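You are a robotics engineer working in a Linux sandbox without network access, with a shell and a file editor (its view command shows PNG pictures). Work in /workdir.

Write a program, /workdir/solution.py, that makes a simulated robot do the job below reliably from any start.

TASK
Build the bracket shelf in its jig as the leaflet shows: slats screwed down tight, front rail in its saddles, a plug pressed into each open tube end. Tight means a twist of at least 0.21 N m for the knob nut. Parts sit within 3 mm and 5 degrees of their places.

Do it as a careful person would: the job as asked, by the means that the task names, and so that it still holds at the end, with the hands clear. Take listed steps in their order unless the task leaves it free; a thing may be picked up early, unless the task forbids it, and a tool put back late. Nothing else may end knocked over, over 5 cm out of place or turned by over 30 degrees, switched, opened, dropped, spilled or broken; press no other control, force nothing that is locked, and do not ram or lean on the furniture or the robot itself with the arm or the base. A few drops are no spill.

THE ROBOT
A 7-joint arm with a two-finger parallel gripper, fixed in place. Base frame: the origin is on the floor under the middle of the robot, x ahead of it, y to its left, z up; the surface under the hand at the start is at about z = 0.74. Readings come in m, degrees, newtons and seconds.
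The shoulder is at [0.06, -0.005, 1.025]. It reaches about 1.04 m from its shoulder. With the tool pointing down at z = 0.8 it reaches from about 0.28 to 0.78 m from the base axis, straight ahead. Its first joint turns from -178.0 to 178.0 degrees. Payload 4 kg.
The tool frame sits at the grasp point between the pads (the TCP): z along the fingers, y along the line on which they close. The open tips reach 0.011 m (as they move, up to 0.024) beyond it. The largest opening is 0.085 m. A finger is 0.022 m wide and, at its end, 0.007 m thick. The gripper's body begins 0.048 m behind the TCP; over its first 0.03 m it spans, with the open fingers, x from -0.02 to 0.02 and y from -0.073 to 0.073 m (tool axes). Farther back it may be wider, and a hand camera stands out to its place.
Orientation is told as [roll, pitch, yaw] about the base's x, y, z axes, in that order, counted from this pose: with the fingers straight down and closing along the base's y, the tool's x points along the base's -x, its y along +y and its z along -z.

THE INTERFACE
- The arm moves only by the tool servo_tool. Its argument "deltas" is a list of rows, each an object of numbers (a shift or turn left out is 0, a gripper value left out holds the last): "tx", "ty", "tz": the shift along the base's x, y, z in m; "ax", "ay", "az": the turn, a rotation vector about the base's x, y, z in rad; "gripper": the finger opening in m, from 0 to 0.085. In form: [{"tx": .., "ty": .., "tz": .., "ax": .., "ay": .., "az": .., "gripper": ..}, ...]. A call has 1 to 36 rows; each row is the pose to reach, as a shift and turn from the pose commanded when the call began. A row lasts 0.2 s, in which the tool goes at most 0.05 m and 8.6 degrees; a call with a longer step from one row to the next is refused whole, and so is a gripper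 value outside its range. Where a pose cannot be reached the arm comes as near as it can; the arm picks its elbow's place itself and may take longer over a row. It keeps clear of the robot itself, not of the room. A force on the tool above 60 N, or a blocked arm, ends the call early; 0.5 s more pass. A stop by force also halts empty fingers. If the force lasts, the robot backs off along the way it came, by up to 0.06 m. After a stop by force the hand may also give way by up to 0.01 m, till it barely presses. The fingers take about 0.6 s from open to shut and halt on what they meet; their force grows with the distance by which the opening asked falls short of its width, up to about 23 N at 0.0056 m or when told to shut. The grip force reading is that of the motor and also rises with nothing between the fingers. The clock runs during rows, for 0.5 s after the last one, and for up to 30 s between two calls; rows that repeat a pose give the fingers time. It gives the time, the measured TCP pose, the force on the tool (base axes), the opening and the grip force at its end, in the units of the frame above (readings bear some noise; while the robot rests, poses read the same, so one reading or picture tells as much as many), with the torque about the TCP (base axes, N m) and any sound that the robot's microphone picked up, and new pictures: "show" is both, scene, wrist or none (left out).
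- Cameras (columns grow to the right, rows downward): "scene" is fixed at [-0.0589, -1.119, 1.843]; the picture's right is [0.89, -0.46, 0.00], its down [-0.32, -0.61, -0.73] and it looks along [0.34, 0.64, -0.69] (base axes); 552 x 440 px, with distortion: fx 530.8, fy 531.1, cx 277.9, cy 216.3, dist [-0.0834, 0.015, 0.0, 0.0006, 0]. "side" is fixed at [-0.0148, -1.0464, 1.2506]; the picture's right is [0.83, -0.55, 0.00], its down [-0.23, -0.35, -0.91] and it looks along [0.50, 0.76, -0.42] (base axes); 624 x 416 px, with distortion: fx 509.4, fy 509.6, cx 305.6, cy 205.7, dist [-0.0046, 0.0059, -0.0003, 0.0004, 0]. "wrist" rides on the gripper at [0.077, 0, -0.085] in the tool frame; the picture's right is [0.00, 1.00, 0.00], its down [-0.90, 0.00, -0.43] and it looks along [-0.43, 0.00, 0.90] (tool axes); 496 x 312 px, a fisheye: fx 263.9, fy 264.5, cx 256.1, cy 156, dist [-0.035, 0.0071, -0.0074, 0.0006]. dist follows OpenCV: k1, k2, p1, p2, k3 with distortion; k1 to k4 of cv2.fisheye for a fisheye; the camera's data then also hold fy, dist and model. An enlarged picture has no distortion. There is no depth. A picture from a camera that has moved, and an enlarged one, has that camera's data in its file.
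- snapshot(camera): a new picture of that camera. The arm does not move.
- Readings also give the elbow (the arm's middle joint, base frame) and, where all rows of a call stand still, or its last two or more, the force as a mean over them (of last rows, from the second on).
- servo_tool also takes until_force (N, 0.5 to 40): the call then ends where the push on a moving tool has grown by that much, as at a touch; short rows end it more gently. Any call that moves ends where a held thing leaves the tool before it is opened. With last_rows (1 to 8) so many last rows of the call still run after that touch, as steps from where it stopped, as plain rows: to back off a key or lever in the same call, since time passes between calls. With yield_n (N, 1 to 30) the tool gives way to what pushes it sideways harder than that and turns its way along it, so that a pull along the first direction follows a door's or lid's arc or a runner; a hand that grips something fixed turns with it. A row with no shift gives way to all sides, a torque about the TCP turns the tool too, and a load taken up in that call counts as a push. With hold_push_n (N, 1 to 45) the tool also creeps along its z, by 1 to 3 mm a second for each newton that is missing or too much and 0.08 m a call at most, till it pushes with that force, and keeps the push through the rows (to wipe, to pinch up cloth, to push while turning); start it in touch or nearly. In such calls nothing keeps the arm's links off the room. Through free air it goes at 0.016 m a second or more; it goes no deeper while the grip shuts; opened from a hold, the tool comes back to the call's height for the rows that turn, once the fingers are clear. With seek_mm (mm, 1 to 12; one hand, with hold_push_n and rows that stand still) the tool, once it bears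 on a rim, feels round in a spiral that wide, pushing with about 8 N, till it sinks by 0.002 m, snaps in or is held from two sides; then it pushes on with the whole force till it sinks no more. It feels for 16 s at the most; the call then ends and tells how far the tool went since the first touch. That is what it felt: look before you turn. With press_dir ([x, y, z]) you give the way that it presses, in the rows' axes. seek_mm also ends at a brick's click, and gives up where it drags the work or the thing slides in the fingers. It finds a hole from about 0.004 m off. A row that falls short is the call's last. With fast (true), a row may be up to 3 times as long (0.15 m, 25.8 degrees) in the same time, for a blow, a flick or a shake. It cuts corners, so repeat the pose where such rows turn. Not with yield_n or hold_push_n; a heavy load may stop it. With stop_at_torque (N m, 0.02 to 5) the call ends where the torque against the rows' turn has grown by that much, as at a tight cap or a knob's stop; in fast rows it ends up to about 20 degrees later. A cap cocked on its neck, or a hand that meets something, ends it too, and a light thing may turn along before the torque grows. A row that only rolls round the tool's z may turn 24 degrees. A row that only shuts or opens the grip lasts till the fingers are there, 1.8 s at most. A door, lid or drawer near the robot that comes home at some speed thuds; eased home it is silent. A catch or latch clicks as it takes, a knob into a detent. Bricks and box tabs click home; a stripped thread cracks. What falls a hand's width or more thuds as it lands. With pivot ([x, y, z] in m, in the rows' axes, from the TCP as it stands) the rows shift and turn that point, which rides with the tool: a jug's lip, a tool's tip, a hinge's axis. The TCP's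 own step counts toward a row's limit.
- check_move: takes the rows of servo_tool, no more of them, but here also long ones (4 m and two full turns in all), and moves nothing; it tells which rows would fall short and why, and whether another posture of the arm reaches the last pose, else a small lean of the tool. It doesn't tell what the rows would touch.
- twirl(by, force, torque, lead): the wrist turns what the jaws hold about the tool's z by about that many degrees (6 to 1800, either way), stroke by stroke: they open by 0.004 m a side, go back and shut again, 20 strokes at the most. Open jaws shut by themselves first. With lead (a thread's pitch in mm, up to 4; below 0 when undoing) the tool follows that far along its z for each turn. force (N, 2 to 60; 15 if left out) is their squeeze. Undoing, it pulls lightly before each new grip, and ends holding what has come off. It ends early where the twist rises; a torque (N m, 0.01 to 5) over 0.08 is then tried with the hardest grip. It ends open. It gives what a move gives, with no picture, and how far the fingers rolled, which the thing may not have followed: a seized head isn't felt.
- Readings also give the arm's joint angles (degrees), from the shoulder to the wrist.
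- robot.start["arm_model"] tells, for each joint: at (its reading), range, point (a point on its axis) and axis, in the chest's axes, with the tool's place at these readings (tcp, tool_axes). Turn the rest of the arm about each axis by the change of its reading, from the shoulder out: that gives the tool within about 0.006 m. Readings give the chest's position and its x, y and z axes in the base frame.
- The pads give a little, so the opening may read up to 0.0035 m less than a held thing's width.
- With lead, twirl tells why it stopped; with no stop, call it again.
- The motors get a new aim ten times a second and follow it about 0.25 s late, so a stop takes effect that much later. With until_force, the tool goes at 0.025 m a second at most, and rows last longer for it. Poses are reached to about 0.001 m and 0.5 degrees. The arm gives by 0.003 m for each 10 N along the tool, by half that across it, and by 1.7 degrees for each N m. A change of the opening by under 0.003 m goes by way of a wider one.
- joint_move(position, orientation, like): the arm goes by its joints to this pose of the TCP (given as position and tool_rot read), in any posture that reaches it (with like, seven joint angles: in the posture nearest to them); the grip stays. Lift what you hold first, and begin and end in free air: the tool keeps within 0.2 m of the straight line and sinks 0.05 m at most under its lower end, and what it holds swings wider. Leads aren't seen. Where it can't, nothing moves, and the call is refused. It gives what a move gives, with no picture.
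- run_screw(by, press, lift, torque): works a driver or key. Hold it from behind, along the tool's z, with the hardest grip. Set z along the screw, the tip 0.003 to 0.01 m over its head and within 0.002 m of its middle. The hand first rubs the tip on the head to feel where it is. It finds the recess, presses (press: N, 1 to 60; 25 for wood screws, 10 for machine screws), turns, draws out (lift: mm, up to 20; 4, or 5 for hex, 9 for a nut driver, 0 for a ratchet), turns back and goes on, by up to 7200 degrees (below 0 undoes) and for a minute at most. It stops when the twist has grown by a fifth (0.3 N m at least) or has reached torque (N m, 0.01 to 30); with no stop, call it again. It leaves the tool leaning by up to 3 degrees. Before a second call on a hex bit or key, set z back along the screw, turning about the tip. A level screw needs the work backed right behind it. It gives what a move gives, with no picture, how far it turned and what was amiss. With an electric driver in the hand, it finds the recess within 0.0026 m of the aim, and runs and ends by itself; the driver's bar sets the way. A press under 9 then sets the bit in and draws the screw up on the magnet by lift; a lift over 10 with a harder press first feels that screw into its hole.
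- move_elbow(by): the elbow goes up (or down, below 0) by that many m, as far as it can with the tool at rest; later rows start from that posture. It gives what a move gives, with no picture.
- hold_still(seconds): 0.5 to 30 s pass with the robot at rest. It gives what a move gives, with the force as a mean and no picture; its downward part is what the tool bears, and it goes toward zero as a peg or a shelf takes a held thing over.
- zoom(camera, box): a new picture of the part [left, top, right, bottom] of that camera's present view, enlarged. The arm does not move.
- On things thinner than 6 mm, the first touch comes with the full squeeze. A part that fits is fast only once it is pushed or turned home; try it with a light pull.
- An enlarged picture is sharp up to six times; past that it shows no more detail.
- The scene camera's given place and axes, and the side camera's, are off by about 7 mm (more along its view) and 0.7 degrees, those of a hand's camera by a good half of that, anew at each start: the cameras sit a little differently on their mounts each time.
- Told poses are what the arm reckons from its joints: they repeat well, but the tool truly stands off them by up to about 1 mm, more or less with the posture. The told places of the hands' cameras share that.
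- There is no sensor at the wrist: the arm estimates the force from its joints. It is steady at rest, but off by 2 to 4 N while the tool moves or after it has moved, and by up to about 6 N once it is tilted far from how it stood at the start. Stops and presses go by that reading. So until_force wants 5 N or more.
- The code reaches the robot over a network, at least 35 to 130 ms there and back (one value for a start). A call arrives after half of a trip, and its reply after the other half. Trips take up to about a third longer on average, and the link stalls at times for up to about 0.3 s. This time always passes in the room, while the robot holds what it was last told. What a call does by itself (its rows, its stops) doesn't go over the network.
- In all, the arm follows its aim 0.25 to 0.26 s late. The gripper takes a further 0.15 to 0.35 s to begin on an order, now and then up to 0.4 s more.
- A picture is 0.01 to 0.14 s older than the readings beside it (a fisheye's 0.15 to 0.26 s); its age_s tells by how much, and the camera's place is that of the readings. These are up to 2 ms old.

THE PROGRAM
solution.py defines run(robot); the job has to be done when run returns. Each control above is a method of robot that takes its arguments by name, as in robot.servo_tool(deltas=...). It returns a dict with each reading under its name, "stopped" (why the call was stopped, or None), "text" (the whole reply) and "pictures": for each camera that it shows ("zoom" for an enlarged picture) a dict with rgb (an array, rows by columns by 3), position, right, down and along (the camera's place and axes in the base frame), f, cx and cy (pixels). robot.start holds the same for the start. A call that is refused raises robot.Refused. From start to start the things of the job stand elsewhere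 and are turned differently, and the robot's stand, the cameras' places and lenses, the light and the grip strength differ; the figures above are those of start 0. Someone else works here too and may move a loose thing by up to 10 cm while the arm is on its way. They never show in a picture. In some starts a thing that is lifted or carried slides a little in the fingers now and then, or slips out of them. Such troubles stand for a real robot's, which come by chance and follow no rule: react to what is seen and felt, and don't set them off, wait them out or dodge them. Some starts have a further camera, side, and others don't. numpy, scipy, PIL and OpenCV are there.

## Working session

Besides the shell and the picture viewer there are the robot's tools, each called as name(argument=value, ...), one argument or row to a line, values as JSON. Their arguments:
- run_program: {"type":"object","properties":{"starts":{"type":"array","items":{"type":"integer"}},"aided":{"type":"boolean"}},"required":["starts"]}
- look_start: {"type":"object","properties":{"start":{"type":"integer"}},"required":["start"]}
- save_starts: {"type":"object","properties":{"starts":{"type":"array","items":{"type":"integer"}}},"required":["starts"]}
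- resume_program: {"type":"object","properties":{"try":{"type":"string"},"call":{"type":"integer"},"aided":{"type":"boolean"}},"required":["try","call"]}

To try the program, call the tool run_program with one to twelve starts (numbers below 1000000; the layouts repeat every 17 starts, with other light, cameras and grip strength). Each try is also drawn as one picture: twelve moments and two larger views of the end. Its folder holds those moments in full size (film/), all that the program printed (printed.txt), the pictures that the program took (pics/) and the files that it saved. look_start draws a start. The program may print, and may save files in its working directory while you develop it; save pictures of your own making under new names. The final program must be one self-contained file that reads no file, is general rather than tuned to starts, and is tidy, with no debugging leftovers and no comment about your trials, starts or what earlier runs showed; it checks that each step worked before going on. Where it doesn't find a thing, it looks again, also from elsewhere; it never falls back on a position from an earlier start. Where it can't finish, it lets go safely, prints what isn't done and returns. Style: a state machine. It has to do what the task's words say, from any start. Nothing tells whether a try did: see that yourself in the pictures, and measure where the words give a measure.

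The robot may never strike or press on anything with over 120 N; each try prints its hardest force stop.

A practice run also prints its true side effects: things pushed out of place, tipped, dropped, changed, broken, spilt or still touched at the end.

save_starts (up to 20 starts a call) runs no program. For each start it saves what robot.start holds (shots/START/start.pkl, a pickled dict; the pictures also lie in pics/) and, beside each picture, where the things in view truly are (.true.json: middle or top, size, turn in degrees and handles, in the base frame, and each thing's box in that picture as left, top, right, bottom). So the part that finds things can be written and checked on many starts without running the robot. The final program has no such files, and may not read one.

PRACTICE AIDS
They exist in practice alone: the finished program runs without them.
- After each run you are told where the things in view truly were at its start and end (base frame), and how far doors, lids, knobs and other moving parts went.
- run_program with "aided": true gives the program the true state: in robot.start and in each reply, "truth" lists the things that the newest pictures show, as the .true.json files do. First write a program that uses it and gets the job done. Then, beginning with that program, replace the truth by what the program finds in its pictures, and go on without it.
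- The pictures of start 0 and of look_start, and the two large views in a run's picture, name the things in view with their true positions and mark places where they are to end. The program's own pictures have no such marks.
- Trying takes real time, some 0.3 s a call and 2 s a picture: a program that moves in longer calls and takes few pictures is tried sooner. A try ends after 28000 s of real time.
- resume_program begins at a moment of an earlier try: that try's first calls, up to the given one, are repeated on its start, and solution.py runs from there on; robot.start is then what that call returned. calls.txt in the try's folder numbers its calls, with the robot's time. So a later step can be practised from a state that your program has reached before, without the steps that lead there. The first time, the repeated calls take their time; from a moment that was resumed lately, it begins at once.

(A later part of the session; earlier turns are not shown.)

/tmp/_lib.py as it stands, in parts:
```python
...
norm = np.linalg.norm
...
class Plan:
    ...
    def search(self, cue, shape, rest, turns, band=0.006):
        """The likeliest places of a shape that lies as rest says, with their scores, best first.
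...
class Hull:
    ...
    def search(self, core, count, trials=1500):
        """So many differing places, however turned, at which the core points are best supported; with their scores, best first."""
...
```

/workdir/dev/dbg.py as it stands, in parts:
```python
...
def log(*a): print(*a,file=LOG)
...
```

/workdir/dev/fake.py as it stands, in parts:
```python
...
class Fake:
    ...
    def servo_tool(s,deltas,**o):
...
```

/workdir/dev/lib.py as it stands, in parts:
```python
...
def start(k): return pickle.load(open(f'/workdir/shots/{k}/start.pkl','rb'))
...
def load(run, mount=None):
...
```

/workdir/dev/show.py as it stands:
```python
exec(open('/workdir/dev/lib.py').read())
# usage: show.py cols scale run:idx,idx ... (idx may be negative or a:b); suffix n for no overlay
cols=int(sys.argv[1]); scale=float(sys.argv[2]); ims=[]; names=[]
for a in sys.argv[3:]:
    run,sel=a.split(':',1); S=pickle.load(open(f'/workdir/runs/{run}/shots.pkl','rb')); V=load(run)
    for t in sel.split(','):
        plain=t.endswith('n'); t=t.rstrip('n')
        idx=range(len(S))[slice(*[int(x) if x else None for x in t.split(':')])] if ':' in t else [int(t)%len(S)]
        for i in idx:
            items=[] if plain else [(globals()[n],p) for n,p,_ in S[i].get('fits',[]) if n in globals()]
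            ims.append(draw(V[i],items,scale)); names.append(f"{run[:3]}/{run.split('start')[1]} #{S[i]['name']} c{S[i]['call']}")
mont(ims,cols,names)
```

View /workdir/pics/m.png

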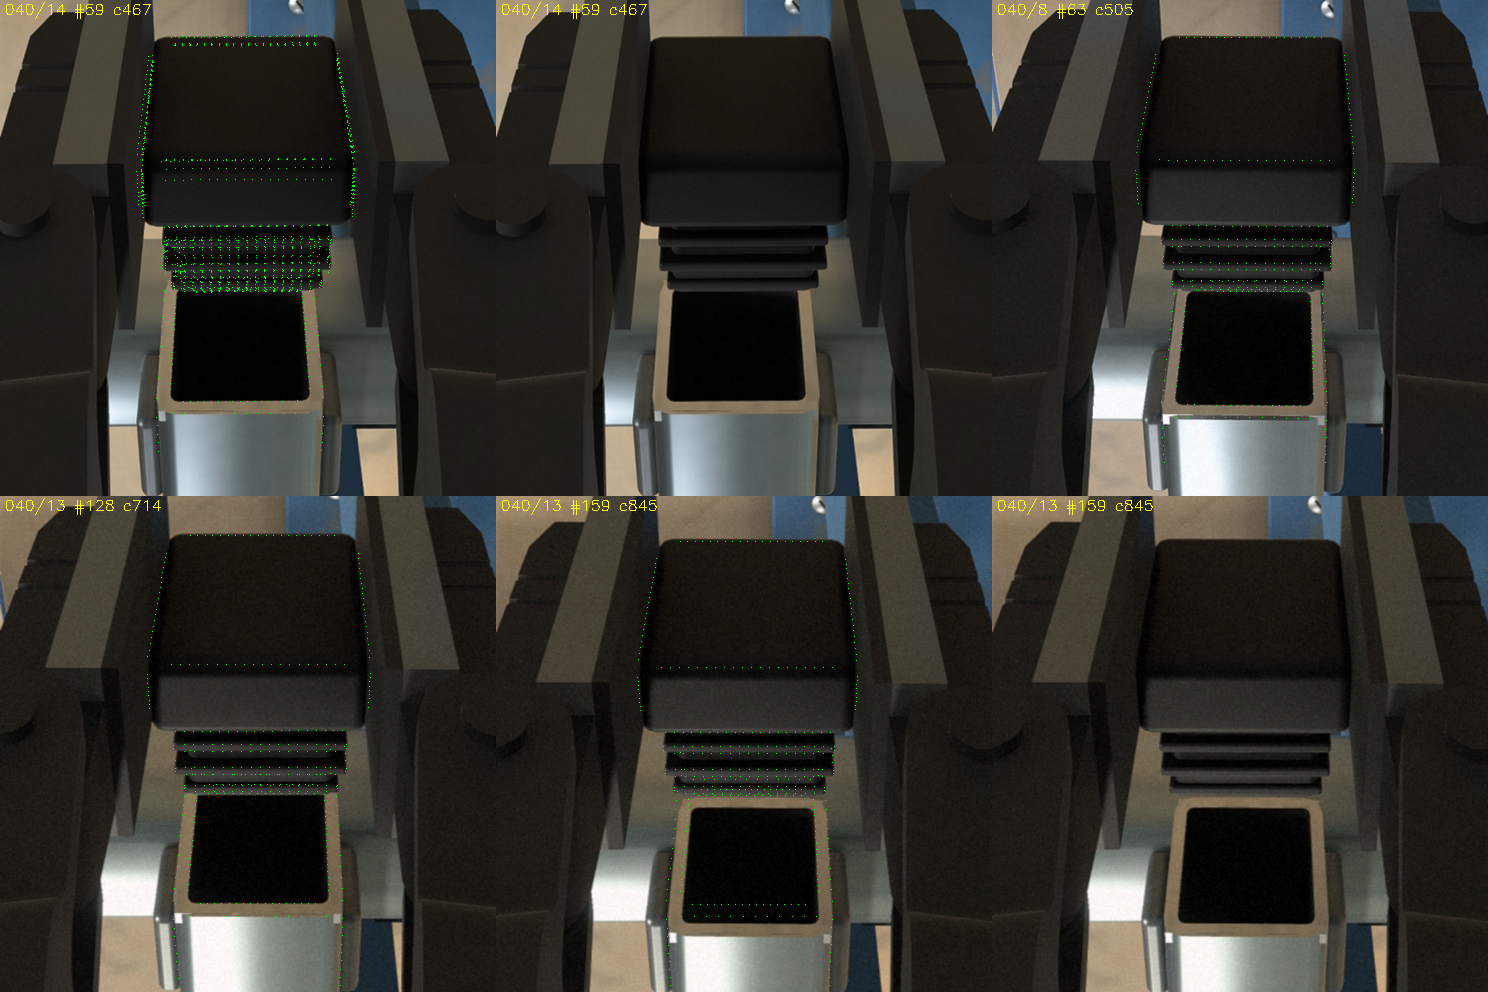

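```bash
cd /workdir; ls runs | tr '\n' ' '; echo; for r in runs/03[0-5]*; do echo "== $r"; head -c 1500 $r/printed.txt | cut -c1-170 | head -24; done
```

```text
001_start0 003_start0 004_start0 005_start0 006_start0 007_start0 008_start0 009_start0 010_start0 012_start0 013_start0 014_start0 014_start1 015_start19 015_start20 015_start22 015_start24 015_start26 015_start28 015_start29 015_start32 015_start33 015_start35 016_start0 016_start20 017_start0 017_start20 018_start0 019_start0 020_start0 021_start0 022_start0 023_start0 024_start0 025_start0 026_start0 027_start0 028_start0 029_start0 030_start0 031_start0 032_start0 033_start0 034_start0 035_start2 035_start3 035_start4 035_start5 036_start2 036_start3 036_start4 036_start5 037_start10 037_start6 037_start7 037_start8 038_start8 039_start1 039_start11 039_start12 039_start13 039_start14 039_start15 039_start16 039_start9 040_start1 040_start13 040_start14 040_start8 
== runs/030_start0
  [300] servo 1  t=365.9 p=[314.8 -101.6 1019.5] F=[-0.7 1.5 0.6] w=41.6 
  [301] joint   t=370.4 p=[446.6 120.2 1065.3] F=[-0.2 -1.4 -0.4] w=41.6 
  [302] joint   t=374.3 p=[345.8 370.3 817.2] F=[0.8 -0.6 0.5] w=41.6 
  [303] servo 1  t=375.1 p=[346.0 370.2 817.2] F=[0.8 -0.3 0.3] w=41.6 
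  fit PLUG [-1.   -0.48 -0.42 -0.    0.   -0.88] 0.73
  [305] servo 1  t=375.9 p=[356.6 370.8 806.6] F=[-0.5 0.4 0.5] w=41.6 
  [306] servo 8 {'until_force': 10} t=378.1 p=[383.5 370.4 784.0] F=[-0.9 0.3 1.5] w=41.6 
  [307] servo 1  t=379.8 p=[383.4 370.4 784.3] F=[-1.5 0.7 2.1] w=25.3 
  [308] servo 5  t=381.4 p=[383.6 370.4 833.8] F=[-1.0 -0.6 -0.6] w=25.3 
  [309] joint   t=383.7 p=[363.9 410.9 895.1] F=[-0.5 -0.4 0.8] w=25.3 
  [310] joint   t=386.5 p=[448.5 356.3 858.1] F=[0.3 -0.6 0.3] w=25.3 
  [311] joint   t=389.3 p=[567.9 299.0 971.6] F=[-0.8 0.2 1.1] w=25.3 
  [312] joint   t=391.0 p=[533.7 282.3 812.0] F=[0.4 0.0 0.2] w=25.3 
  [313] servo 2  t=392.0 p=[534.1 282.0 780.7] F=[0.7 -2.5 -0.4] w=25.3 
  [314] servo 4 {'until_force': 6} t=393.3 p=[534.4 282.4 771.8] F=[0.1 -2.3 1.2] w=25.3 
  [315] servo 1  t=394.5 p=[534.3 282.5 771.7] F=[-0.1 -2.0 0.8] w=41.3 
  [316] servo 4  t=396.0 p=[517.8 266.2 815.6] F=[1.0 1.1 -0.5] w=41.3 
laid [ 30.14 400.13  12.04  30.61 -73.32  37.95]
  [317] servo 1  t=397.5 p=[518.0 266.0 815.9] F=[1.5 -0.4 -0.5] w=41.9 
  [318] joint   t=400.2 p=[567.7 373.1 895.9] F=[0.2 -2.0 0.3] w=41.9 
  [319] joint   t=402.8 p=[550.0 298.0 816.5] F=[0.3 1.3 0.0]
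== runs/031_start0
  [332] servo 2  t=427.1 p=[314.7 92.7 987.7] F=[1.3 0.2 0.5] w=24.8 
  [333] servo 1  t=427.9 p=[314.7 92.7 987.9] F=[1.0 0.4 0.5] w=24.8 
  fit PLUG [ 0.29  0.25 -0.23  0.04 -0.53  0.47] 0.86
  fit RAIL [-0.24 -0.87  0.    0.    0.    0.  ] 1.0
  [335] servo 4  t=429.3 p=[314.0 64.6 978.0] F=[0.9 0.7 -0.2] w=24.8 
STATE before call 335 t 429.3
  [336] servo 3  t=430.5 p=[313.9 59.1 978.0] F=[1.2 1.1 -0.1] w=24.8 
12 [1.03, 1.11, 0.14] 0.012279353293019053
  [337] servo 3  t=431.6 p=[314.2 55.9 978.5] F=[-0.9 3.6 1.7] w=24.8 
8 [-0.88, 3.51, 1.71] 0.00907958848964003
  [338] servo 1  t=432.4 p=[314.3 55.8 978.6] F=[-0.4 3.0 2.0] w=24.8 
  [340] servo 3  t=433.7 p=[314.9 51.1 978.6] F=[-0.5 3.5 4.2] w=24.8 
4 [-0.35, 3.44, 3.26] 0.004280352120596622
  [341] servo 3  t=434.8 p=[314.8 49.1 978.6] F=[-1.5 3.6 5.3] w=24.8 
2 [-1.68, 3.92, 5.31] 0.0022802418565065655
  [342] servo 1  t=435.6 p=[314.8 49.0 978.6] F=[-1.2 3.5 5.4] w=24.8 
  [344] servo 3  t=436.8 p=[314.8 47.8 978.3] F=[-1.1 2.9 4.7] w=24.8 
1 [-1.01, 3.19, 4.68] 0.0009803035976183837
  [345] servo 3  t=438.0 p=[314.7 47.2 978.5] F=[-0.9 3.5 5.0] w=24.8 
0 [-0.97, 3.73, 5.36] 0.0003801518299740327
  [346] servo 1  t=438.7 p=[314.7 47.0 978.5] F=[-0.8 3.4 5.2] w=24.8 
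  [348] servo 3  t=440.0 p=[315.1 46.1 978.4] F=[-1.2 4.2 8.0] w=24.8 
-1 [-1.44, 4.41, 7.95] -0.0007193809625825379
  [349] servo 3  t=441.3 p=[315.1 45.6 978.4] F=[-1.1 4.2 7.6] w=24.8 
== runs/032_start0
18 [1.07, 0.94, -0.18] [-0.16, 0.3, 0.06] [ 0.78 -0.27 18.39  0.35  0.02 -0.04] 
12 [-0.71, 1.68, 0.05] [-0.27, 0.18, 0.09] [ 0.7  -0.16 12.27  0.35 -0.08 -0.04] 
8 [-0.01, 1.08, 0.19] [-0.16, 0.33, 0.07] [ 0.7  -0.06  8.67  0.35 -0.08 -0.04] 
4 [-0.56, 1.45, 1.1] [-0.29, 0.27, 0.07] [ 0.99 -0.1   3.78 -0.16  0.43 -0.33] 
2 [-0.3, 1.51, 0.87] [-0.28, 0.29, 0.07] [ 1.09  0.18  2.38 -0.16  0.43 -0.23] 
1 [0.25, 1.58, 0.7] [-0.33, 0.24, 0.15] [ 0.77 -0.1   0.99  0.25 -0.38  0.05] 
0 [0.76, 2.91, 0.24] [-0.36, 0.24, 0.14] [ 0.74 -0.5   0.32  0.25 -0.28  0.06] 
-1 [0.91, 2.23, 0.44] [-0.31, 0.32, 0.14] [ 0.76 -0.26 -0.79 -0.25  0.12 -0.14] 
-2 [0.27, 2.61, -0.11] [-0.4, 0.26, 0.16] [ 0.76  0.14 -1.89 -0.25  0.12 -0.14] 
-3 [0.76, 2.98, -0.11] [-0.37, 0.22, 0.12] [ 0.86 -0.16 -2.59 -0.25  0.12 -0.14] 
-4 [-1.06, 3.17, 0.61] [-0.42, 0.08, 0.09] [ 0.95  0.33 -3.99  0.15  0.12 -0.14] 
-6 [-1.04, 1.97, 0.0] [-0.34, 0.01, 0.11] [ 0.95  0.26 -6.09  0.25  0.13 -0.14] 
-8 [-0.86, 2.3, 0.5] [-0.38, 0.15, 0.09] [ 0.64  0.17 -7.09  0.15 -0.28  0.16] 
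-10 [-0.6, 1.9, 0.9] [-0.29, 0.2, 0.11] [ 0.94  0.09 -9.19  0.15 -0.28  0.06] 
-12 [-0.12, 2.66, 0.61] [-0.41, 0.16, 0.14] [  1.14   0.19 -11.29   0.15  -0.28   0.06] 
== runs/033_start0
1 [0.315, -0.1015, 0.9759] [-6.42, 1.57, 9.93] 
2 [0.315, -0.0996, 0.9761] [-6.14, 1.22, 8.86] 
3 [0.3151, -0.0992, 0.9761] [-5.84, 1.1, 9.21] 
4 [0.315, -0.0975, 0.9761] [-5.61, 0.74, 9.66] 
2 [0.3149, -0.0989, 0.9759] [-4.38, 2.63, 9.98] 
[0.3162, -0.0995, 1.001] [0.07, 1.37, 2.12] 
== runs/034_start0
in [1.57, 1.89, 0.44] [ 1.2  -0.36 10.47  0.35 -0.08 -0.04] 
tap [0.97, 2.08, 1.0] [ 1.1   0.16 -7.13  0.35 -0.08 -0.04] 
-1 [0.8, 3.89, 4.73] [ 0.7   0.22 -7.34 -0.25 -0.08 -0.04] 
-2 [0.02, 4.06, 7.54] [ 0.62  0.22 -7.47 -0.25 -0.18 -0.04] 
-3 [-0.69, 3.99, 9.98] [ 0.42  0.15 -7.36 -0.25 -0.18 -0.14] 
-4 [-1.43, 3.91, 12.1] [ 0.22  0.25 -7.36 -0.25 -0.18 -0.14] 
-10 [-0.93, 6.82, 9.99] [ 0.38  0.17 -8.82 -0.15  0.02 -0.14] 
-12 [-1.78, 5.64, 9.84] [  0.3    0.27 -10.54  -0.15  -0.08  -0.14] 
-14 [-2.83, 6.74, 12.02] [  0.63  -0.07 -11.67  -0.46   0.22  -0.24] heard: snap
== runs/035_start2
  [1] servo 1  t=1.2 p=[179.2 -428.7 1075.0] F=[-0.4 0.5 -0.4] w=85.3 
  [2] joint   t=5.0 p=[260.6 -313.3 1053.0] F=[-0.5 -0.9 0.1] w=85.3 
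  [3] servo 1  t=5.8 p=[260.5 -313.3 1053.0] F=[-0.4 -1.2 0.1] w=85.3 
  [5] joint   t=9.1 p=[183.2 -486.0 1056.8] F=[-0.4 1.3 -1.1] w=85.3 
  [6] joint   t=12.3 p=[33.1 -634.4 1030.1] F=[0.9 1.5 0.4] w=85.3 
  [7] servo 1  t=13.1 p=[33.4 -634.3 1030.4] F=[1.1 1.3 -0.3] w=85.3 
  [9] joint   t=14.6 p=[175.4 -552.0 1030.7] F=[-0.3 0.3 -2.0] w=85.3 
  [10] servo 1  t=15.3 p=[174.9 -552.1 1030.7] F=[-0.7 -1.2 -1.9] w=85.3 
  [12] joint   t=17.5 p=[285.0 -424.2 1024.5] F=[-0.7 0.3 -0.4] w=85.3 
  [13] servo 1  t=19.1 p=[286.0 -423.6 1024.8] F=[0.0 -1.1 -0.2] w=85.3 
  [15] joint   t=21.2 p=[156.1 -318.4 1030.6] F=[0.6 -1.0 -0.4] w=85.3 
  [16] servo 1  t=22.0 p=[156.4 -318.6 1030.7] F=[0.0 0.0 -0.8] w=85.3 
  [18] joint   t=24.8 p=[298.4 -315.7 1040.6] F=[-0.9 -2.6 -0.8] w=85.3 
  [19] servo 1  t=25.5 p=[298.2 -316.1 1040.7] F=[-0.4 -1.9 -0.7] w=85.3 
  [21] joint   t=28.8 p=[625.3 -56.3 1030.5] F=[-0.1 -0.7 -0.6] w=85.3 
  [22] servo 1  t=29.5 p=[625.0 -56.6 1030.7] F=[-0.1 -1.3 -1.2] w=85.3 
  [24] joint   t=31.7 p=[495.7 -211.6 1031.4] F=[0.4 -1.3 -0.5] w=85.3 
  [25] servo 1  t=32.4 p=[496.2 -211.2 1031.1] F=[0.2 -0.5 0.2] w=85.3 
  [27] joint   t=34.9 p=[387.7 -382.0 1024.3] F=[-0.6 -0.9 -1.4] w=85.3 
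  [28] servo 1  t=36.4 p=[386.6 -383.2 1024.4] F=[-1.4 -0.2 -0.5] w=85.3 
STATE 0c29 call 29 t 36.4
cpu 7 wall 54
  [30] servo 1  t=42.9 
== runs/035_start3
  [1] servo 1  t=1.2 p=[369.9 69.9 1142.8] F=[0.3 -0.1 0.2] w=85.1 
  [2] joint   t=4.8 p=[371.4 5.2 1225.4] F=[-0.8 -0.4 1.3] w=85.1 
  [3] joint   t=8.4 p=[429.0 -87.1 1157.8] F=[-0.1 -1.7 -0.2] w=85.1 
  [4] joint   t=11.9 p=[401.5 -267.3 1066.2] F=[-0.1 0.0 0.8] w=85.1 
  [5] servo 1  t=12.7 p=[401.5 -267.0 1066.3] F=[0.0 -0.3 0.6] w=85.1 
  [7] joint   t=16.3 p=[359.1 -391.8 1043.3] F=[0.0 -0.8 0.6] w=85.1 
  [8] joint   t=19.8 p=[266.7 -514.3 1029.2] F=[1.0 -0.1 -0.4] w=85.1 
  [9] joint   t=23.3 p=[126.0 -613.2 1030.5] F=[0.7 0.8 0.5] w=85.1 
  [10] servo 1  t=24.0 p=[125.9 -613.1 1030.8] F=[0.4 0.9 0.7] w=85.1 
  [12] joint   t=26.2 p=[309.9 -485.7 1030.8] F=[0.8 -1.3 -1.0] w=85.1 
  [13] servo 1  t=27.0 p=[309.5 -485.9 1030.3] F=[1.1 -1.2 -0.9] w=85.1 
  [15] joint   t=30.6 p=[398.9 -347.5 1024.0] F=[-1.2 -2.0 -0.9] w=85.1 
  [16] servo 1  t=31.4 p=[398.8 -347.6 1023.9] F=[-1.1 -1.9 -0.7] w=85.1 
  [18] joint   t=33.5 p=[268.7 -244.5 1030.6] F=[0.2 -2.1 0.0] w=85.1 
  [19] servo 1  t=34.3 p=[268.4 -244.4 1030.5] F=[-0.2 -1.7 0.1] w=85.1 
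  [21] joint   t=36.6 p=[410.5 -240.2 1040.6] F=[1.0 -0.6 0.6] w=85.1 
  [22] servo 1  t=37.3 p=[410.0 -240.6 1040.6] F=[1.1 0.1 0.4] w=85.1 
  [24] joint   t=40.4 p=[682.3 45.9 1029.8] F=[-0.9 -2.3 0.9] w=85.1 
  [25] servo 1  t=41.2 p=[682.3 46.0 1030.0] F=[-0.9 -2.4 1.0] w=85.1 
  [27] joint   t=43.4 p=[554.9 -109.4 1030.7] F=[1.1 -0.7 1.2] w=85.1 
  [28] servo 1  t=44.1 p=[555.2 -109.2 1030.5] F=[0.9 -0.2 0.7] w=85.1 
  [30] join
== runs/035_start4
  [1] servo 1  t=1.3 p=[139.7 -437.8 1076.7] F=[-0.4 -0.3 0.6] w=85.1 
  [2] joint   t=5.4 p=[299.5 -315.4 1052.7] F=[-1.7 -1.0 -2.5] w=85.1 
  [3] servo 1  t=6.2 p=[299.4 -315.8 1053.2] F=[-1.3 -1.5 -1.6] w=85.1 
  [5] joint   t=9.6 p=[218.6 -485.5 1046.8] F=[-1.3 1.2 -1.2] w=85.1 
  [6] joint   t=12.8 p=[72.4 -637.1 1030.0] F=[-1.3 1.2 -2.3] w=85.1 
  [7] servo 1  t=13.6 p=[72.7 -637.0 1030.2] F=[-1.6 1.1 -2.7] w=85.1 
  [9] joint   t=15.2 p=[214.4 -554.5 1030.7] F=[-0.7 -2.0 -2.6] w=85.1 
  [10] servo 1  t=16.1 p=[214.2 -554.7 1030.7] F=[-0.8 -2.2 -2.1] w=85.1 
  [12] joint   t=17.8 p=[324.6 -425.9 1024.0] F=[-0.6 -1.8 -2.3] w=85.1 
  [13] servo 1  t=18.6 p=[324.6 -425.8 1023.9] F=[-0.2 -1.5 -2.0] w=85.1 
  [15] joint   t=21.0 p=[195.7 -321.1 1030.6] F=[0.5 -1.0 -1.1] w=85.1 
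  [16] servo 1  t=21.8 p=[195.6 -321.2 1030.6] F=[0.4 -1.3 -1.8] w=85.1 
  [18] joint   t=24.6 p=[336.7 -318.8 1040.9] F=[-2.9 -0.4 -2.3] w=85.1 
  [19] servo 1  t=25.4 p=[336.9 -319.3 1040.9] F=[-2.7 -0.1 -2.6] w=85.1 
  [21] joint   t=28.4 p=[612.8 -35.5 1029.8] F=[-3.0 -2.2 -3.2] w=85.1 
  [22] servo 1  t=29.2 p=[612.6 -36.0 1030.1] F=[-1.5 -2.5 -2.3] w=85.1 
  [24] joint   t=31.3 p=[483.1 -190.3 1030.2] F=[-1.1 -1.3 -1.4] w=85.1 
  [25] servo 1  t=32.1 p=[483.9 -190.1 1030.2] F=[-1.1 -1.1 -2.6] w=85.1 
  [27] joint   t=35.3 p=[462.2 -293.3 1098.1] F=[-0.3 -0.6 -3.7] w=85.1 
  [28] joint   t=38.3 p=[425.7 -385.9 1024.2] F=[-1.9 -1.4 -2.1] w=85.1 
  [29] servo 1  t=39.1 p=[425.7 -385.8 1024.3] F=[-1
== runs/035_start5
  [1] servo 1  t=1.3 p=[354.8 292.2 1149.9] F=[0.6 -1.5 0.5] w=85.2 
  [2] joint   t=4.9 p=[356.8 66.0 1053.1] F=[1.0 -1.7 -1.2] w=85.2 
  [3] servo 1  t=5.7 p=[356.9 66.2 1053.2] F=[1.8 -0.7 -0.2] w=85.2 
  [5] joint   t=9.4 p=[438.1 -30.4 1083.2] F=[1.6 -1.6 -0.4] w=85.2 
  [6] joint   t=12.9 p=[483.2 -180.4 1069.1] F=[3.5 -0.7 -0.5] w=85.2 
  [7] joint   t=16.3 p=[447.7 -373.9 1031.2] F=[2.9 -0.3 0.7] w=85.2 
  [8] servo 1  t=17.1 p=[447.6 -373.9 1030.3] F=[2.5 -0.8 -0.2] w=85.2 
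  [10] joint   t=19.7 p=[487.9 -153.7 1030.7] F=[1.6 -1.7 -1.3] w=85.2 
  [11] servo 1  t=20.6 p=[487.9 -154.1 1030.7] F=[0.8 -1.4 -0.8] w=85.2 
  [13] joint   t=24.5 p=[453.0 7.3 1024.4] F=[2.1 -0.5 -0.3] w=85.2 
  [14] servo 1  t=25.4 p=[453.1 7.1 1024.5] F=[2.0 -0.9 0.2] w=85.2 
  [16] joint   t=27.4 p=[287.6 -12.1 1031.2] F=[3.3 -2.0 1.5] w=85.2 
  [17] servo 1  t=28.4 p=[287.9 -11.8 1031.0] F=[3.2 -0.3 1.7] w=85.2 
  [19] joint   t=30.9 p=[384.7 91.3 1041.3] F=[2.9 -1.2 1.2] w=85.2 
  [20] servo 1  t=31.7 p=[384.6 90.8 1041.1] F=[2.2 -1.7 -0.2] w=85.2 
  [22] joint   t=35.1 p=[374.5 486.6 1029.6] F=[2.3 -2.6 0.0] w=85.2 
  [23] servo 1  t=35.9 p=[375.2 485.9 1030.3] F=[2.6 0.0 -1.6] w=85.2 
  [25] joint   t=38.4 p=[394.8 285.2 1030.6] F=[4.0 -1.1 -0.4] w=85.2 
  [26] servo 1  t=39.2 p=[394.8 285.7 1030.4] F=[3.6 -2.1 -0.7] w=85.2 
  [28] joint   t=42.8 p=[452.2 192.1 1082.9] F=[3.0 -1.4 -0.2] w=85.2 
  [29] joint   t=46.1 p=[494.2 107.2 1024.4] F=[2.5 0.2 0.1] w=85.2 
  [30] servo 1  t=47.0 p
```

```bash
cd /workdir; ls pics | tr '\n' ' ' | head -c 1500; echo; tail -c 1500 runs/033_start0/solution.py; echo ------; tail -c 1800 runs/034_start0/solution.py
```

```text
leafA.png leafB.png m.png m1.png scenes0.png scenes1.png scenes2.png 
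fHmsTcG3dm1UKl9e5lu2p/PbJZls4b6u55SyvXS1Ht9aqAYeWfxWx9uqpfbkJbn920csPglNUTunwHdCnu0ynnsT1/TZW/jibXDhNeWshdM770jZrhoJ8zopnx2Sun2/uQzoonuxLgjj7IU1/PBnp/MCxUjrm/vMv2TGcrwMaWb+L/6i+Ky++0zXvL3tSXLxCxVd/F7zZQbhx9liRMHHIc56kq08k0RF7jy4+dbRia+ganl5uYvKWQc5xc6jtbGb+i/LepGF3vlUP/V35gue2X6Bx6/7K8Ta7LXdbGfekZscWoQNFhe9hbPMd69GXrw/SHvDx32V60xirPfhKav9Rshfujnu/ym/G13rPJbYQE6ZbSbStVXlvPBkRuD2pWk8c+0peCWtyhJy+NFiVL75Z9aY7AfqNNF5/MfGOsb0FFtDqe57qnk865uWefo7zaLYUPqDP9f9Z3Wp2Z7rdp0J2Tf0fTxzOuA+AemB9+/bSzPzZGpcQl60ymDfYImRm+MDzJPiOS4WK388YHpwTk1MrCxzWij2/8B/QddJQ==']

def run(robot):
    job=restore(robot); arm,bench,hand=job.arm,job.bench,job.hand; arm.heard=''
    J=bench.jig.place
    rail=[p for p in bench.parts if p.kind is RAILS][0]
    VERBOSE[0]=False
    try:
        T=lambda x,y,z: J@shift(SADDLE_X+x,y,0.212)@turn('z',90)@from_above((0,0,z),0,0.025)
        T=lambda x,y,z,a=min((0,180),key=lambda a:apart(T(0,0,0)@turn('z',a),arm.aim)[1]),T=T: T(x,y,z)@turn('z',a)
        arm.line(T(0,0,0.008)); arm.open_to(0)
        for y in (1,2,3,4,2):
            arm.follow([T(0,y*MM,0.009)]*3); arm.follow([T(0,y*MM,0.006),T(0,y*MM,0.004),T(0,y*MM,0.004),T(0,y*MM,0.004)]); print(y,arm.reading['position'],arm.reading['mean force'],arm.heard)
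        arm.open_to(0.042); arm.line(T(0,0.002,0.04)); arm.open_to(0)
        arm.feel(T(0,0.002,0.01),35); arm.follow([arm.aim]*3); print(arm.reading['position'],arm.reading['mean force'],arm.heard)
        arm.line(T(0,0.002,0.06))
    finally:
        save()
------
HfF62jlrWOu0TO/EgN3P9vq5aPfiUFvTLppLmefgqiwiUtj2inKOyebJkd9FSpqX/n9lSqDg4unoFd8nu7i6n8+/tiud5aYfi8US1yKavx58P3iM/mNFw8+OXH9cfH0yYYjfzv4vtLs2hrdm7/ft7U9XjgmzOOUUvN5Tav6cyLEpN9WtHhxZ6vi+P3OHt4xfMX/L37tznK2ZuvTjNxNfb9sP7NZrPDd9fg58+P8+Hnu2hnz+iuvnVL6d5t9RnTQ5U87frtQ8Tgb5TPunRgx8fLevnPHzVPGv1q9Q9hjXyjun/7rjK/8XLBqjVigGiB+apL167HbhSL/a5exLrrKnsfavQ+dweUG/z9032wL/tEzv33YnsRf+zopR4dt2FgkO60xLOK7C2E6saloa1+nOWfELtc2kaPklXXFItP1KzFHuo3uNmbsn01fVdxCZ3R8YuhE8cnQkLVX5GfHk/VaxIbrlCmeKtXLsp0Xjv86svs/nfn/hTvoR8/8/9Bt9H3Bb9cYnUbodEml/PvO/vh8ctCxHI9DdQOf1a3pk7TlIzF2dPPx/2l0wP40wUmrzkgyGZ16md/ue0yS1tr8LKCt7XlCQnZqusF8yOiUrkk2mNJGyQNGZ31qilZ+mGQulZ0QEeUwxeT5f9WPyxo=']

def run(robot):
    job=restore(robot); arm,bench,hand=job.arm,job.bench,job.hand; arm.heard=''
    J=bench.jig.place
    rail=[p for p in bench.parts if p.kind is RAILS][0]; plug=arm.held
    VERBOSE[0]=False
    try:
            e=max(RAIL_ENDS,key=lambda e:(rail.place@e)[1,3])
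            def end(): return max((rail.place@e@turn('z',a) for a in (0,90,180,270)),key=lambda f:f[2,0])
            def tool(x=0,z=0,y=0): return end()@shift(x*MM,y*MM,z*MM)@arm.grasp
            def say(n): print(n,arm.reading.get('mean force'),six(inv(end())@arm.tool@inv(arm.grasp)),arm.heard)
            X=0.8
            arm.follow([tool(X,18),tool(X,14),tool(X,10),tool(X,10),tool(X,10)]); say('in')
            arm.follow([tool(X,-8)]*3); say('tap')
            arm.look(apply(end(),PLUG.points(1)*1.8))
            if not arm.heard:
                for x in (-1,-2,-3,-4):
                    arm.follow([tool(x,-8)]*3); say(x)
                for d in (-10,-12,-14,-16):
                    arm.follow([tool(-4,d)]*3); say(d)
                    if arm.heard: break
            arm.look(apply(end(),PLUG.points(1)*1.8))
    finally:
        save()
```

View /workdir/pics/leafB.png

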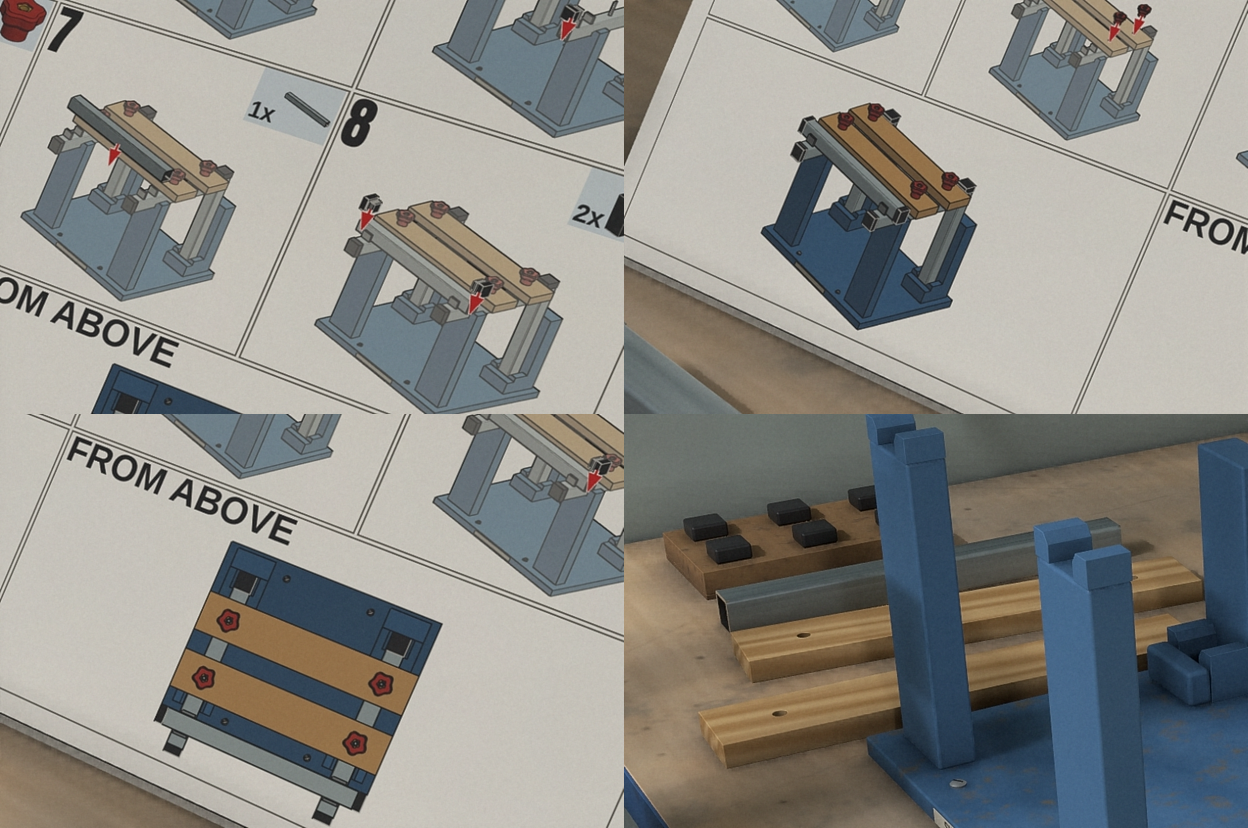

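```bash
cd /workdir; python3 - <<'E'
import re,glob,numpy as np
for f in sorted(glob.glob('runs/03[678]*/log.txt')+glob.glob('runs/040*/log.txt')):
    L=[l for l in open(f) if re.match(r'\s+\[\d+\]',l)]
    def P(l):
        p=np.array(re.search(r'p=\[(.*?)\]',l).group(1).split(),float); F=np.array(re.search(r'F=\[(.*?)\]',l).group(1).split(),float); return p,F
    for i,l in enumerate(L):
        if 'snap' in l or 'pop' in l:
            j=max(k for k in range(i-4,i+1) if "'until_force': 6" in L[k]) if any("'until_force': 6" in L[k] for k in range(i-4,i+1)) else None
            if j is None: print(f[5:17],l[:120].strip()); continue
            p0,F0=P(L[j-1]); p1,_=P(L[j]); w=(p1-p0)/np.linalg.norm(p1-p0)
            s=' '.join(f"[{(P(L[k])[0]-p0)@w:.1f}mm {-(P(L[k])[1]-F0)@w:.1f}N lat {np.linalg.norm((P(L[k])[1]-F0)-w*((P(L[k])[1]-F0)@w)):.1f}{' stop' if 'stopped' in L[k] else ''}{' SNAP' if 'snap' in L[k] else ''}{' POP' if 'pop' in L[k] else ''}]" for k in range(j,i+1))
            print(f[5:16],'V' if abs(w[2])>.8 else 'H',s)
E
tail -12 runs/031_start0/printed.txt | cut -c1-140
```

```text
036_start2/ V [17.8mm 3.5N lat 0.8 SNAP]
036_start2/ V [17.8mm 3.5N lat 0.8 SNAP] [17.8mm 1.5N lat 1.4] [17.8mm -0.5N lat 1.6 POP]
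036_start2/ V [18.0mm 2.2N lat 0.1 SNAP]
036_start2/ V [18.0mm 2.2N lat 0.1 SNAP] [18.2mm -0.7N lat 0.8 POP]
036_start2/ H [7.6mm 0.9N lat 0.7 stop] [22.1mm 1.6N lat 0.4 stop SNAP]
036_start2/ H [7.9mm 0.7N lat 1.5 stop] [21.8mm 1.4N lat 0.1 stop SNAP]
036_start3/ V [17.1mm 1.6N lat 0.9 SNAP]
036_start3/ V [18.3mm 1.5N lat 1.0 SNAP]
036_start3/ H [18.0mm 3.1N lat 0.6] [18.9mm 10.4N lat 2.2 SNAP]
036_start3/ H [18.5mm 2.7N lat 0.4] [19.6mm 10.3N lat 3.1 SNAP]
036_start4/ V [16.4mm 2.5N lat 1.5] [17.5mm 6.2N lat 1.0 SNAP]
036_start4/ V [17.6mm 3.8N lat 0.5] [18.6mm 5.5N lat 0.5 SNAP]
036_start4/ H [17.5mm 4.7N lat 1.0 stop] [18.6mm 10.5N lat 2.1 SNAP]
036_start4/ H [18.0mm 2.6N lat 1.6] [19.2mm 7.6N lat 3.5 SNAP]
040_start1/ V [17.5mm 3.2N lat 1.7 SNAP]
040_start1/ V [17.0mm 4.1N lat 0.3 SNAP]
040_start1/ H [5.5mm 0.7N lat 0.2 stop] [19.6mm 1.5N lat 1.4 stop SNAP]
040_start1/ H [17.7mm 2.4N lat 1.3] [20.1mm 7.7N lat 3.5 SNAP]
040_start1/ H [17.7mm 2.4N lat 1.3] [20.1mm 7.7N lat 3.5 SNAP] [20.1mm 0.8N lat 0.7] [20.1mm -1.1N lat 0.3 POP]
040_start13 V [17.2mm 2.1N lat 1.5 SNAP]
040_start13 V [17.2mm 4.5N lat 1.6 SNAP]
040_start13 H [17.8mm 3.6N lat 1.4] [18.8mm 10.3N lat 3.4 SNAP]
040_start13 H [5.0mm -1.2N lat 0.3 stop] [18.8mm 1.2N lat 0.4 stop SNAP]
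040_start14 V [16.7mm 1.2N lat 1.5 stop SNAP]
040_start14 V [16.3mm 4.0N lat 1.2 SNAP]
040_start14 H [8.3mm 1.6N lat 0.9 stop] [22.7mm 1.8N lat 0.7 stop SNAP]
040_start14 H [17.9mm 4.0N lat 1.2 SNAP]
040_start8/ V [17.2mm -0.6N lat 5.0 stop SNAP]
040_start8/ V [17.6mm 1.6N lat 0.7] [18.6mm 4.7N lat 0.6 SNAP]
040_start8/ H [4.8mm -0.6N lat 1.1 stop] [18.7mm 1.9N lat 0.9 stop SNAP]
040_start8/ H [6.9mm 1.0N lat 2.2 stop] [21.1mm 3.2N lat 1.3 stop SNAP]
  [348] servo 3  t=440.0 p=[315.1 46.1 978.4] F=[-1.2 4.2 8.0] w=24.8 
-1 [-1.44, 4.41, 7.95] -0.0007193809625825379
  [349] servo 3  t=441.3 p=[315.1 45.6 978.4] F=[-1.1 4.2 7.6] w=24.8 
-2 [-1.29, 4.35, 7.69] -0.001219380641195273
  [350] servo 3  t=442.4 p=[314.8 44.5 978.3] F=[-0.7 5.1 7.6] w=24.8 
-3 [-0.78, 5.17, 7.5] -0.0023196942812256692
  [351] servo 1  t=443.2 p=[314.8 44.3 978.3] F=[-0.8 4.5 7.6] w=24.8 
  [353] servo 3  t=444.4 p=[314.4 43.1 978.5] F=[-1.2 5.2 7.2] w=24.8 
-4 [-1.07, 5.67, 7.42] -0.0037201801835677413
  [354] servo 3  t=445.6 p=[314.6 41.7 978.5] F=[-1.1 6.4 7.1] w=24.8 
-6 [-1.22, 6.36, 7.34] -0.005119956184405163
  [355] servo 1  t=446.3 p=[314.6 41.6 978.5] F=[-1.4 6.0 7.0] w=24.8 
```

```bash
cd /workdir; grep -h -B5 -A4 "pop" runs/036_start2/log.txt runs/040_start1/log.txt | cut -c1-150; python3 dev/show.py 3 1 040_start1:$(python3 -c "
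import pickle
S=pickle.load(open('runs/040_start1/shots.pkl','rb')); print(','.join(str(i) for i,s in enumerate(S) if 240<s['call']<275))")
```

```text
  fit BRACKET [-1.26 -0.54 -0.36 -0.   -0.    0.  ] 0.98
  [125] servo 1  t=177.0 p=[441.0 -360.8 1005.3] F=[-0.2 0.4 0.0] w=24.8 
  [126] servo 3  t=178.2 p=[441.3 -359.7 995.7] F=[-1.7 -0.1 0.8] w=24.8 
  [127] servo 7 {'until_force': 6} t=180.1 p=[441.3 -360.4 977.9] F=[-0.9 0.0 4.3] w=24.8 heard: snap
  [128] servo 1  t=181.0 p=[441.2 -360.4 977.9] F=[-0.3 -0.2 2.3] w=24.8 
  [129] servo 1  t=182.1 p=[441.2 -360.4 977.9] F=[-0.2 -0.6 0.3] w=40.8 heard: pop
  [130] servo 4  t=183.5 p=[441.6 -360.8 1028.9] F=[-0.3 0.9 -0.7] w=40.8 
  [131] servo 1  t=184.2 p=[441.5 -360.2 1028.2] F=[-0.2 0.1 0.5] w=40.8 
  judge plug in the left upright
  fit PLUG [-1.17  0.36  0.18  0.1   0.08 -0.08] 0.95
--
  fit PLUG [ 0.32  0.22  0.02 -0.13 -0.14  0.13] 0.92
  fit BRACKET [-0.8   0.76 -0.33 -0.   -0.    0.  ] 1.0
  [145] servo 1  t=202.6 p=[288.4 -514.7 1005.6] F=[-0.3 0.5 0.3] w=24.8 
  [146] servo 3  t=203.7 p=[287.0 -515.3 995.0] F=[0.7 -0.4 1.3] w=24.8 
  [147] servo 7 {'until_force': 6} t=205.7 p=[287.6 -515.1 977.0] F=[0.5 -0.4 3.5] w=24.8 heard: snap
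  [148] servo 1  t=206.4 p=[287.1 -515.2 976.8] F=[1.0 -1.1 0.6] w=24.8 heard: pop
  [149] servo 1  t=207.6 p=[287.0 -515.0 976.6] F=[-1.0 0.5 1.2] w=40.8 
  [150] servo 4  t=208.9 p=[287.4 -515.2 1026.7] F=[-0.5 0.1 1.1] w=40.8 
  [151] servo 1  t=209.7 p=[287.2 -515.2 1026.3] F=[-0.1 0.2 0.2] w=40.8 
  judge plug in the right upright
--
  [250] servo 3  t=382.9 p=[167.4 -326.1 954.5] F=[-1.7 2.0 -1.5] w=25.0 
  [251] servo 2  t=383.9 p=[166.7 -326.5 953.5] F=[-0.6 1.4 -1.7] w=25.0 
  [252] servo 7 {'until_force': 6} t=385.9 p=[179.1 -339.1 952.7] F=[-1.4 3.9 -1.1] w=25.0 
  [253] servo 2  t=386.9 p=[180.7 -340.9 952.9] F=[-5.2 7.5 2.0] w=25.0 heard: snap
  [254] servo 1  t=387.7 p=[180.7 -340.9 952.9] F=[-1.0 2.2 -2.3] w=25.0 
  [255] servo 1  t=388.9 p=[180.5 -341.1 952.8] F=[0.0 0.4 -1.6] w=40.6 heard: pop
  [256] servo 4  t=390.3 p=[179.7 -340.9 1002.8] F=[0.0 -0.8 -1.8] w=40.6 
  [257] servo 1  t=391.1 p=[179.6 -340.8 1002.4] F=[0.3 -0.5 -1.9] w=40.6 
  fit PLUG [-2.87 -1.12 -0.37 -0.07  0.    0.26] 0.93
  offset plug in the right arm [-2.9 -1.1 -0.4]
```

View /workdir/pics/m.png

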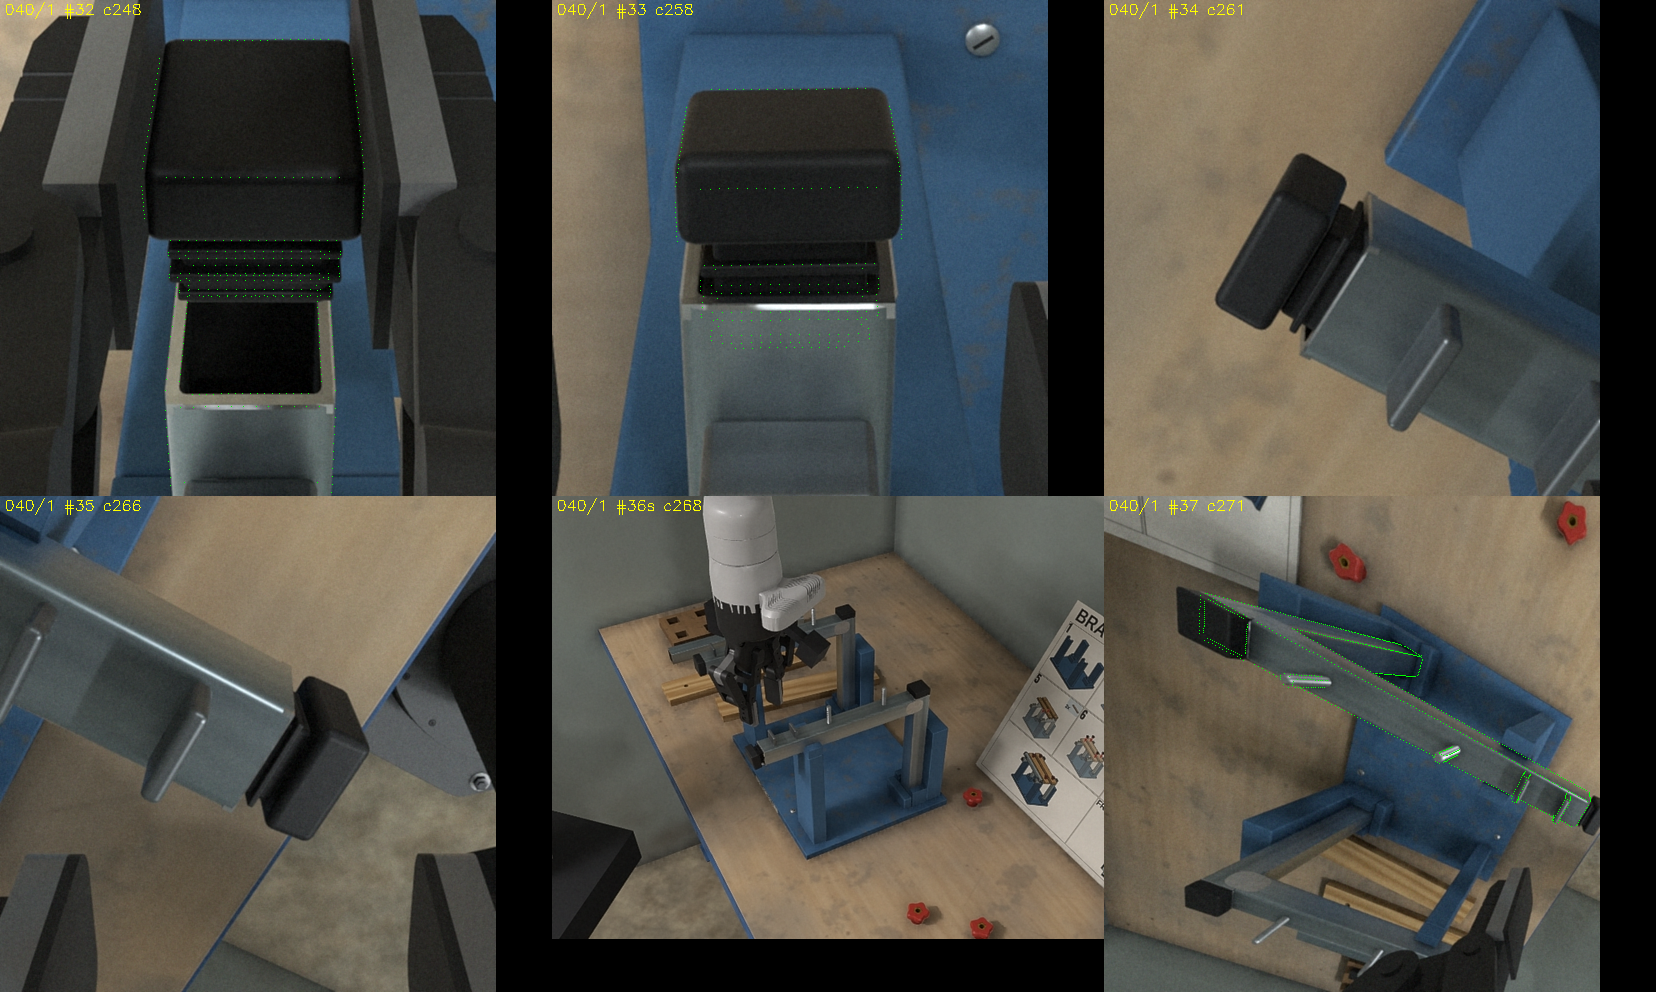

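```bash
cd /workdir; grep -E "^ *(12[4-9])\b" runs/036_start2/calls.txt | cut -c1-200; cat > dev/e1.py <<'E'
import numpy as np
class R:
    def __init__(s,robot): s.r=robot; s.p0=np.array(robot.start['position']); s.f0=np.array(robot.start['ft_force']); s.cmd=np.zeros(3); s.last=robot.start
    def go(s,pts,tag='',g=None,**k):
        rows=[dict(tx=(p[0]-s.cmd[0])/1e3,ty=(p[1]-s.cmd[1])/1e3,tz=(p[2]-s.cmd[2])/1e3,**({} if g is None else dict(gripper=g))) for p in pts]
        r=s.last=s.r.servo_tool(deltas=rows,**k); s.cmd=np.array(pts[-1],float)
        s.p=(np.array(r['position'])-s.p0)*1e3
        if r['stopped']: s.cmd=s.p.copy()
        h=' '.join(l for l in r['text'].splitlines() if l.startswith('heard'))
        print(tag,'cmd',s.cmd.round(1),'p',s.p.round(1),'F',(np.array(r.get('mean force',r['ft_force']))-s.f0).round(1),'w',round(r['gripper_width']*1e3,1),h,'STOP' if r['stopped'] else '')
        return h
    def z(s,z,tag='',n=2,**k): return s.go([(0,0,z)]*n,tag,**k)
def run(robot):
    a=R(robot)
    a.go([(0,0,-z) for z in (3,6,9,12,14,14)],'in')
    def slow_in():
        for z in np.arange(15,24,0.5):
            if 'snap' in a.z(-z,'push'): return z
    z=slow_in()
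    a.z(a.p[2],'unload'); a.z(a.cmd[2],'open',g=0.041); a.z(a.cmd[2],'shut',g=0)
    def pull():
        z0=a.cmd[2]
        for d in np.arange(1,9,1.0):
            if 'pop' in a.z(z0+d,'pull'): break
        a.z(-10,'out')
    pull()
    for depth in (19,19,20,20,22,24):
        a.go([(0,0,-z) for z in (12,15,17,depth,depth)],f'press {depth}')
        a.z(a.p[2],'unload'); a.z(a.cmd[2],'open',g=0.041); a.z(a.cmd[2],'shut',g=0)
        pull()
E
cp dev/e1.py solution.py
```

```text
124 176.2 s zoom
125 177.0 s servo_tool
126 178.2 s servo_tool
127 180.1 s servo_tool
128 181.0 s servo_tool
129 182.1 s servo_tool
```

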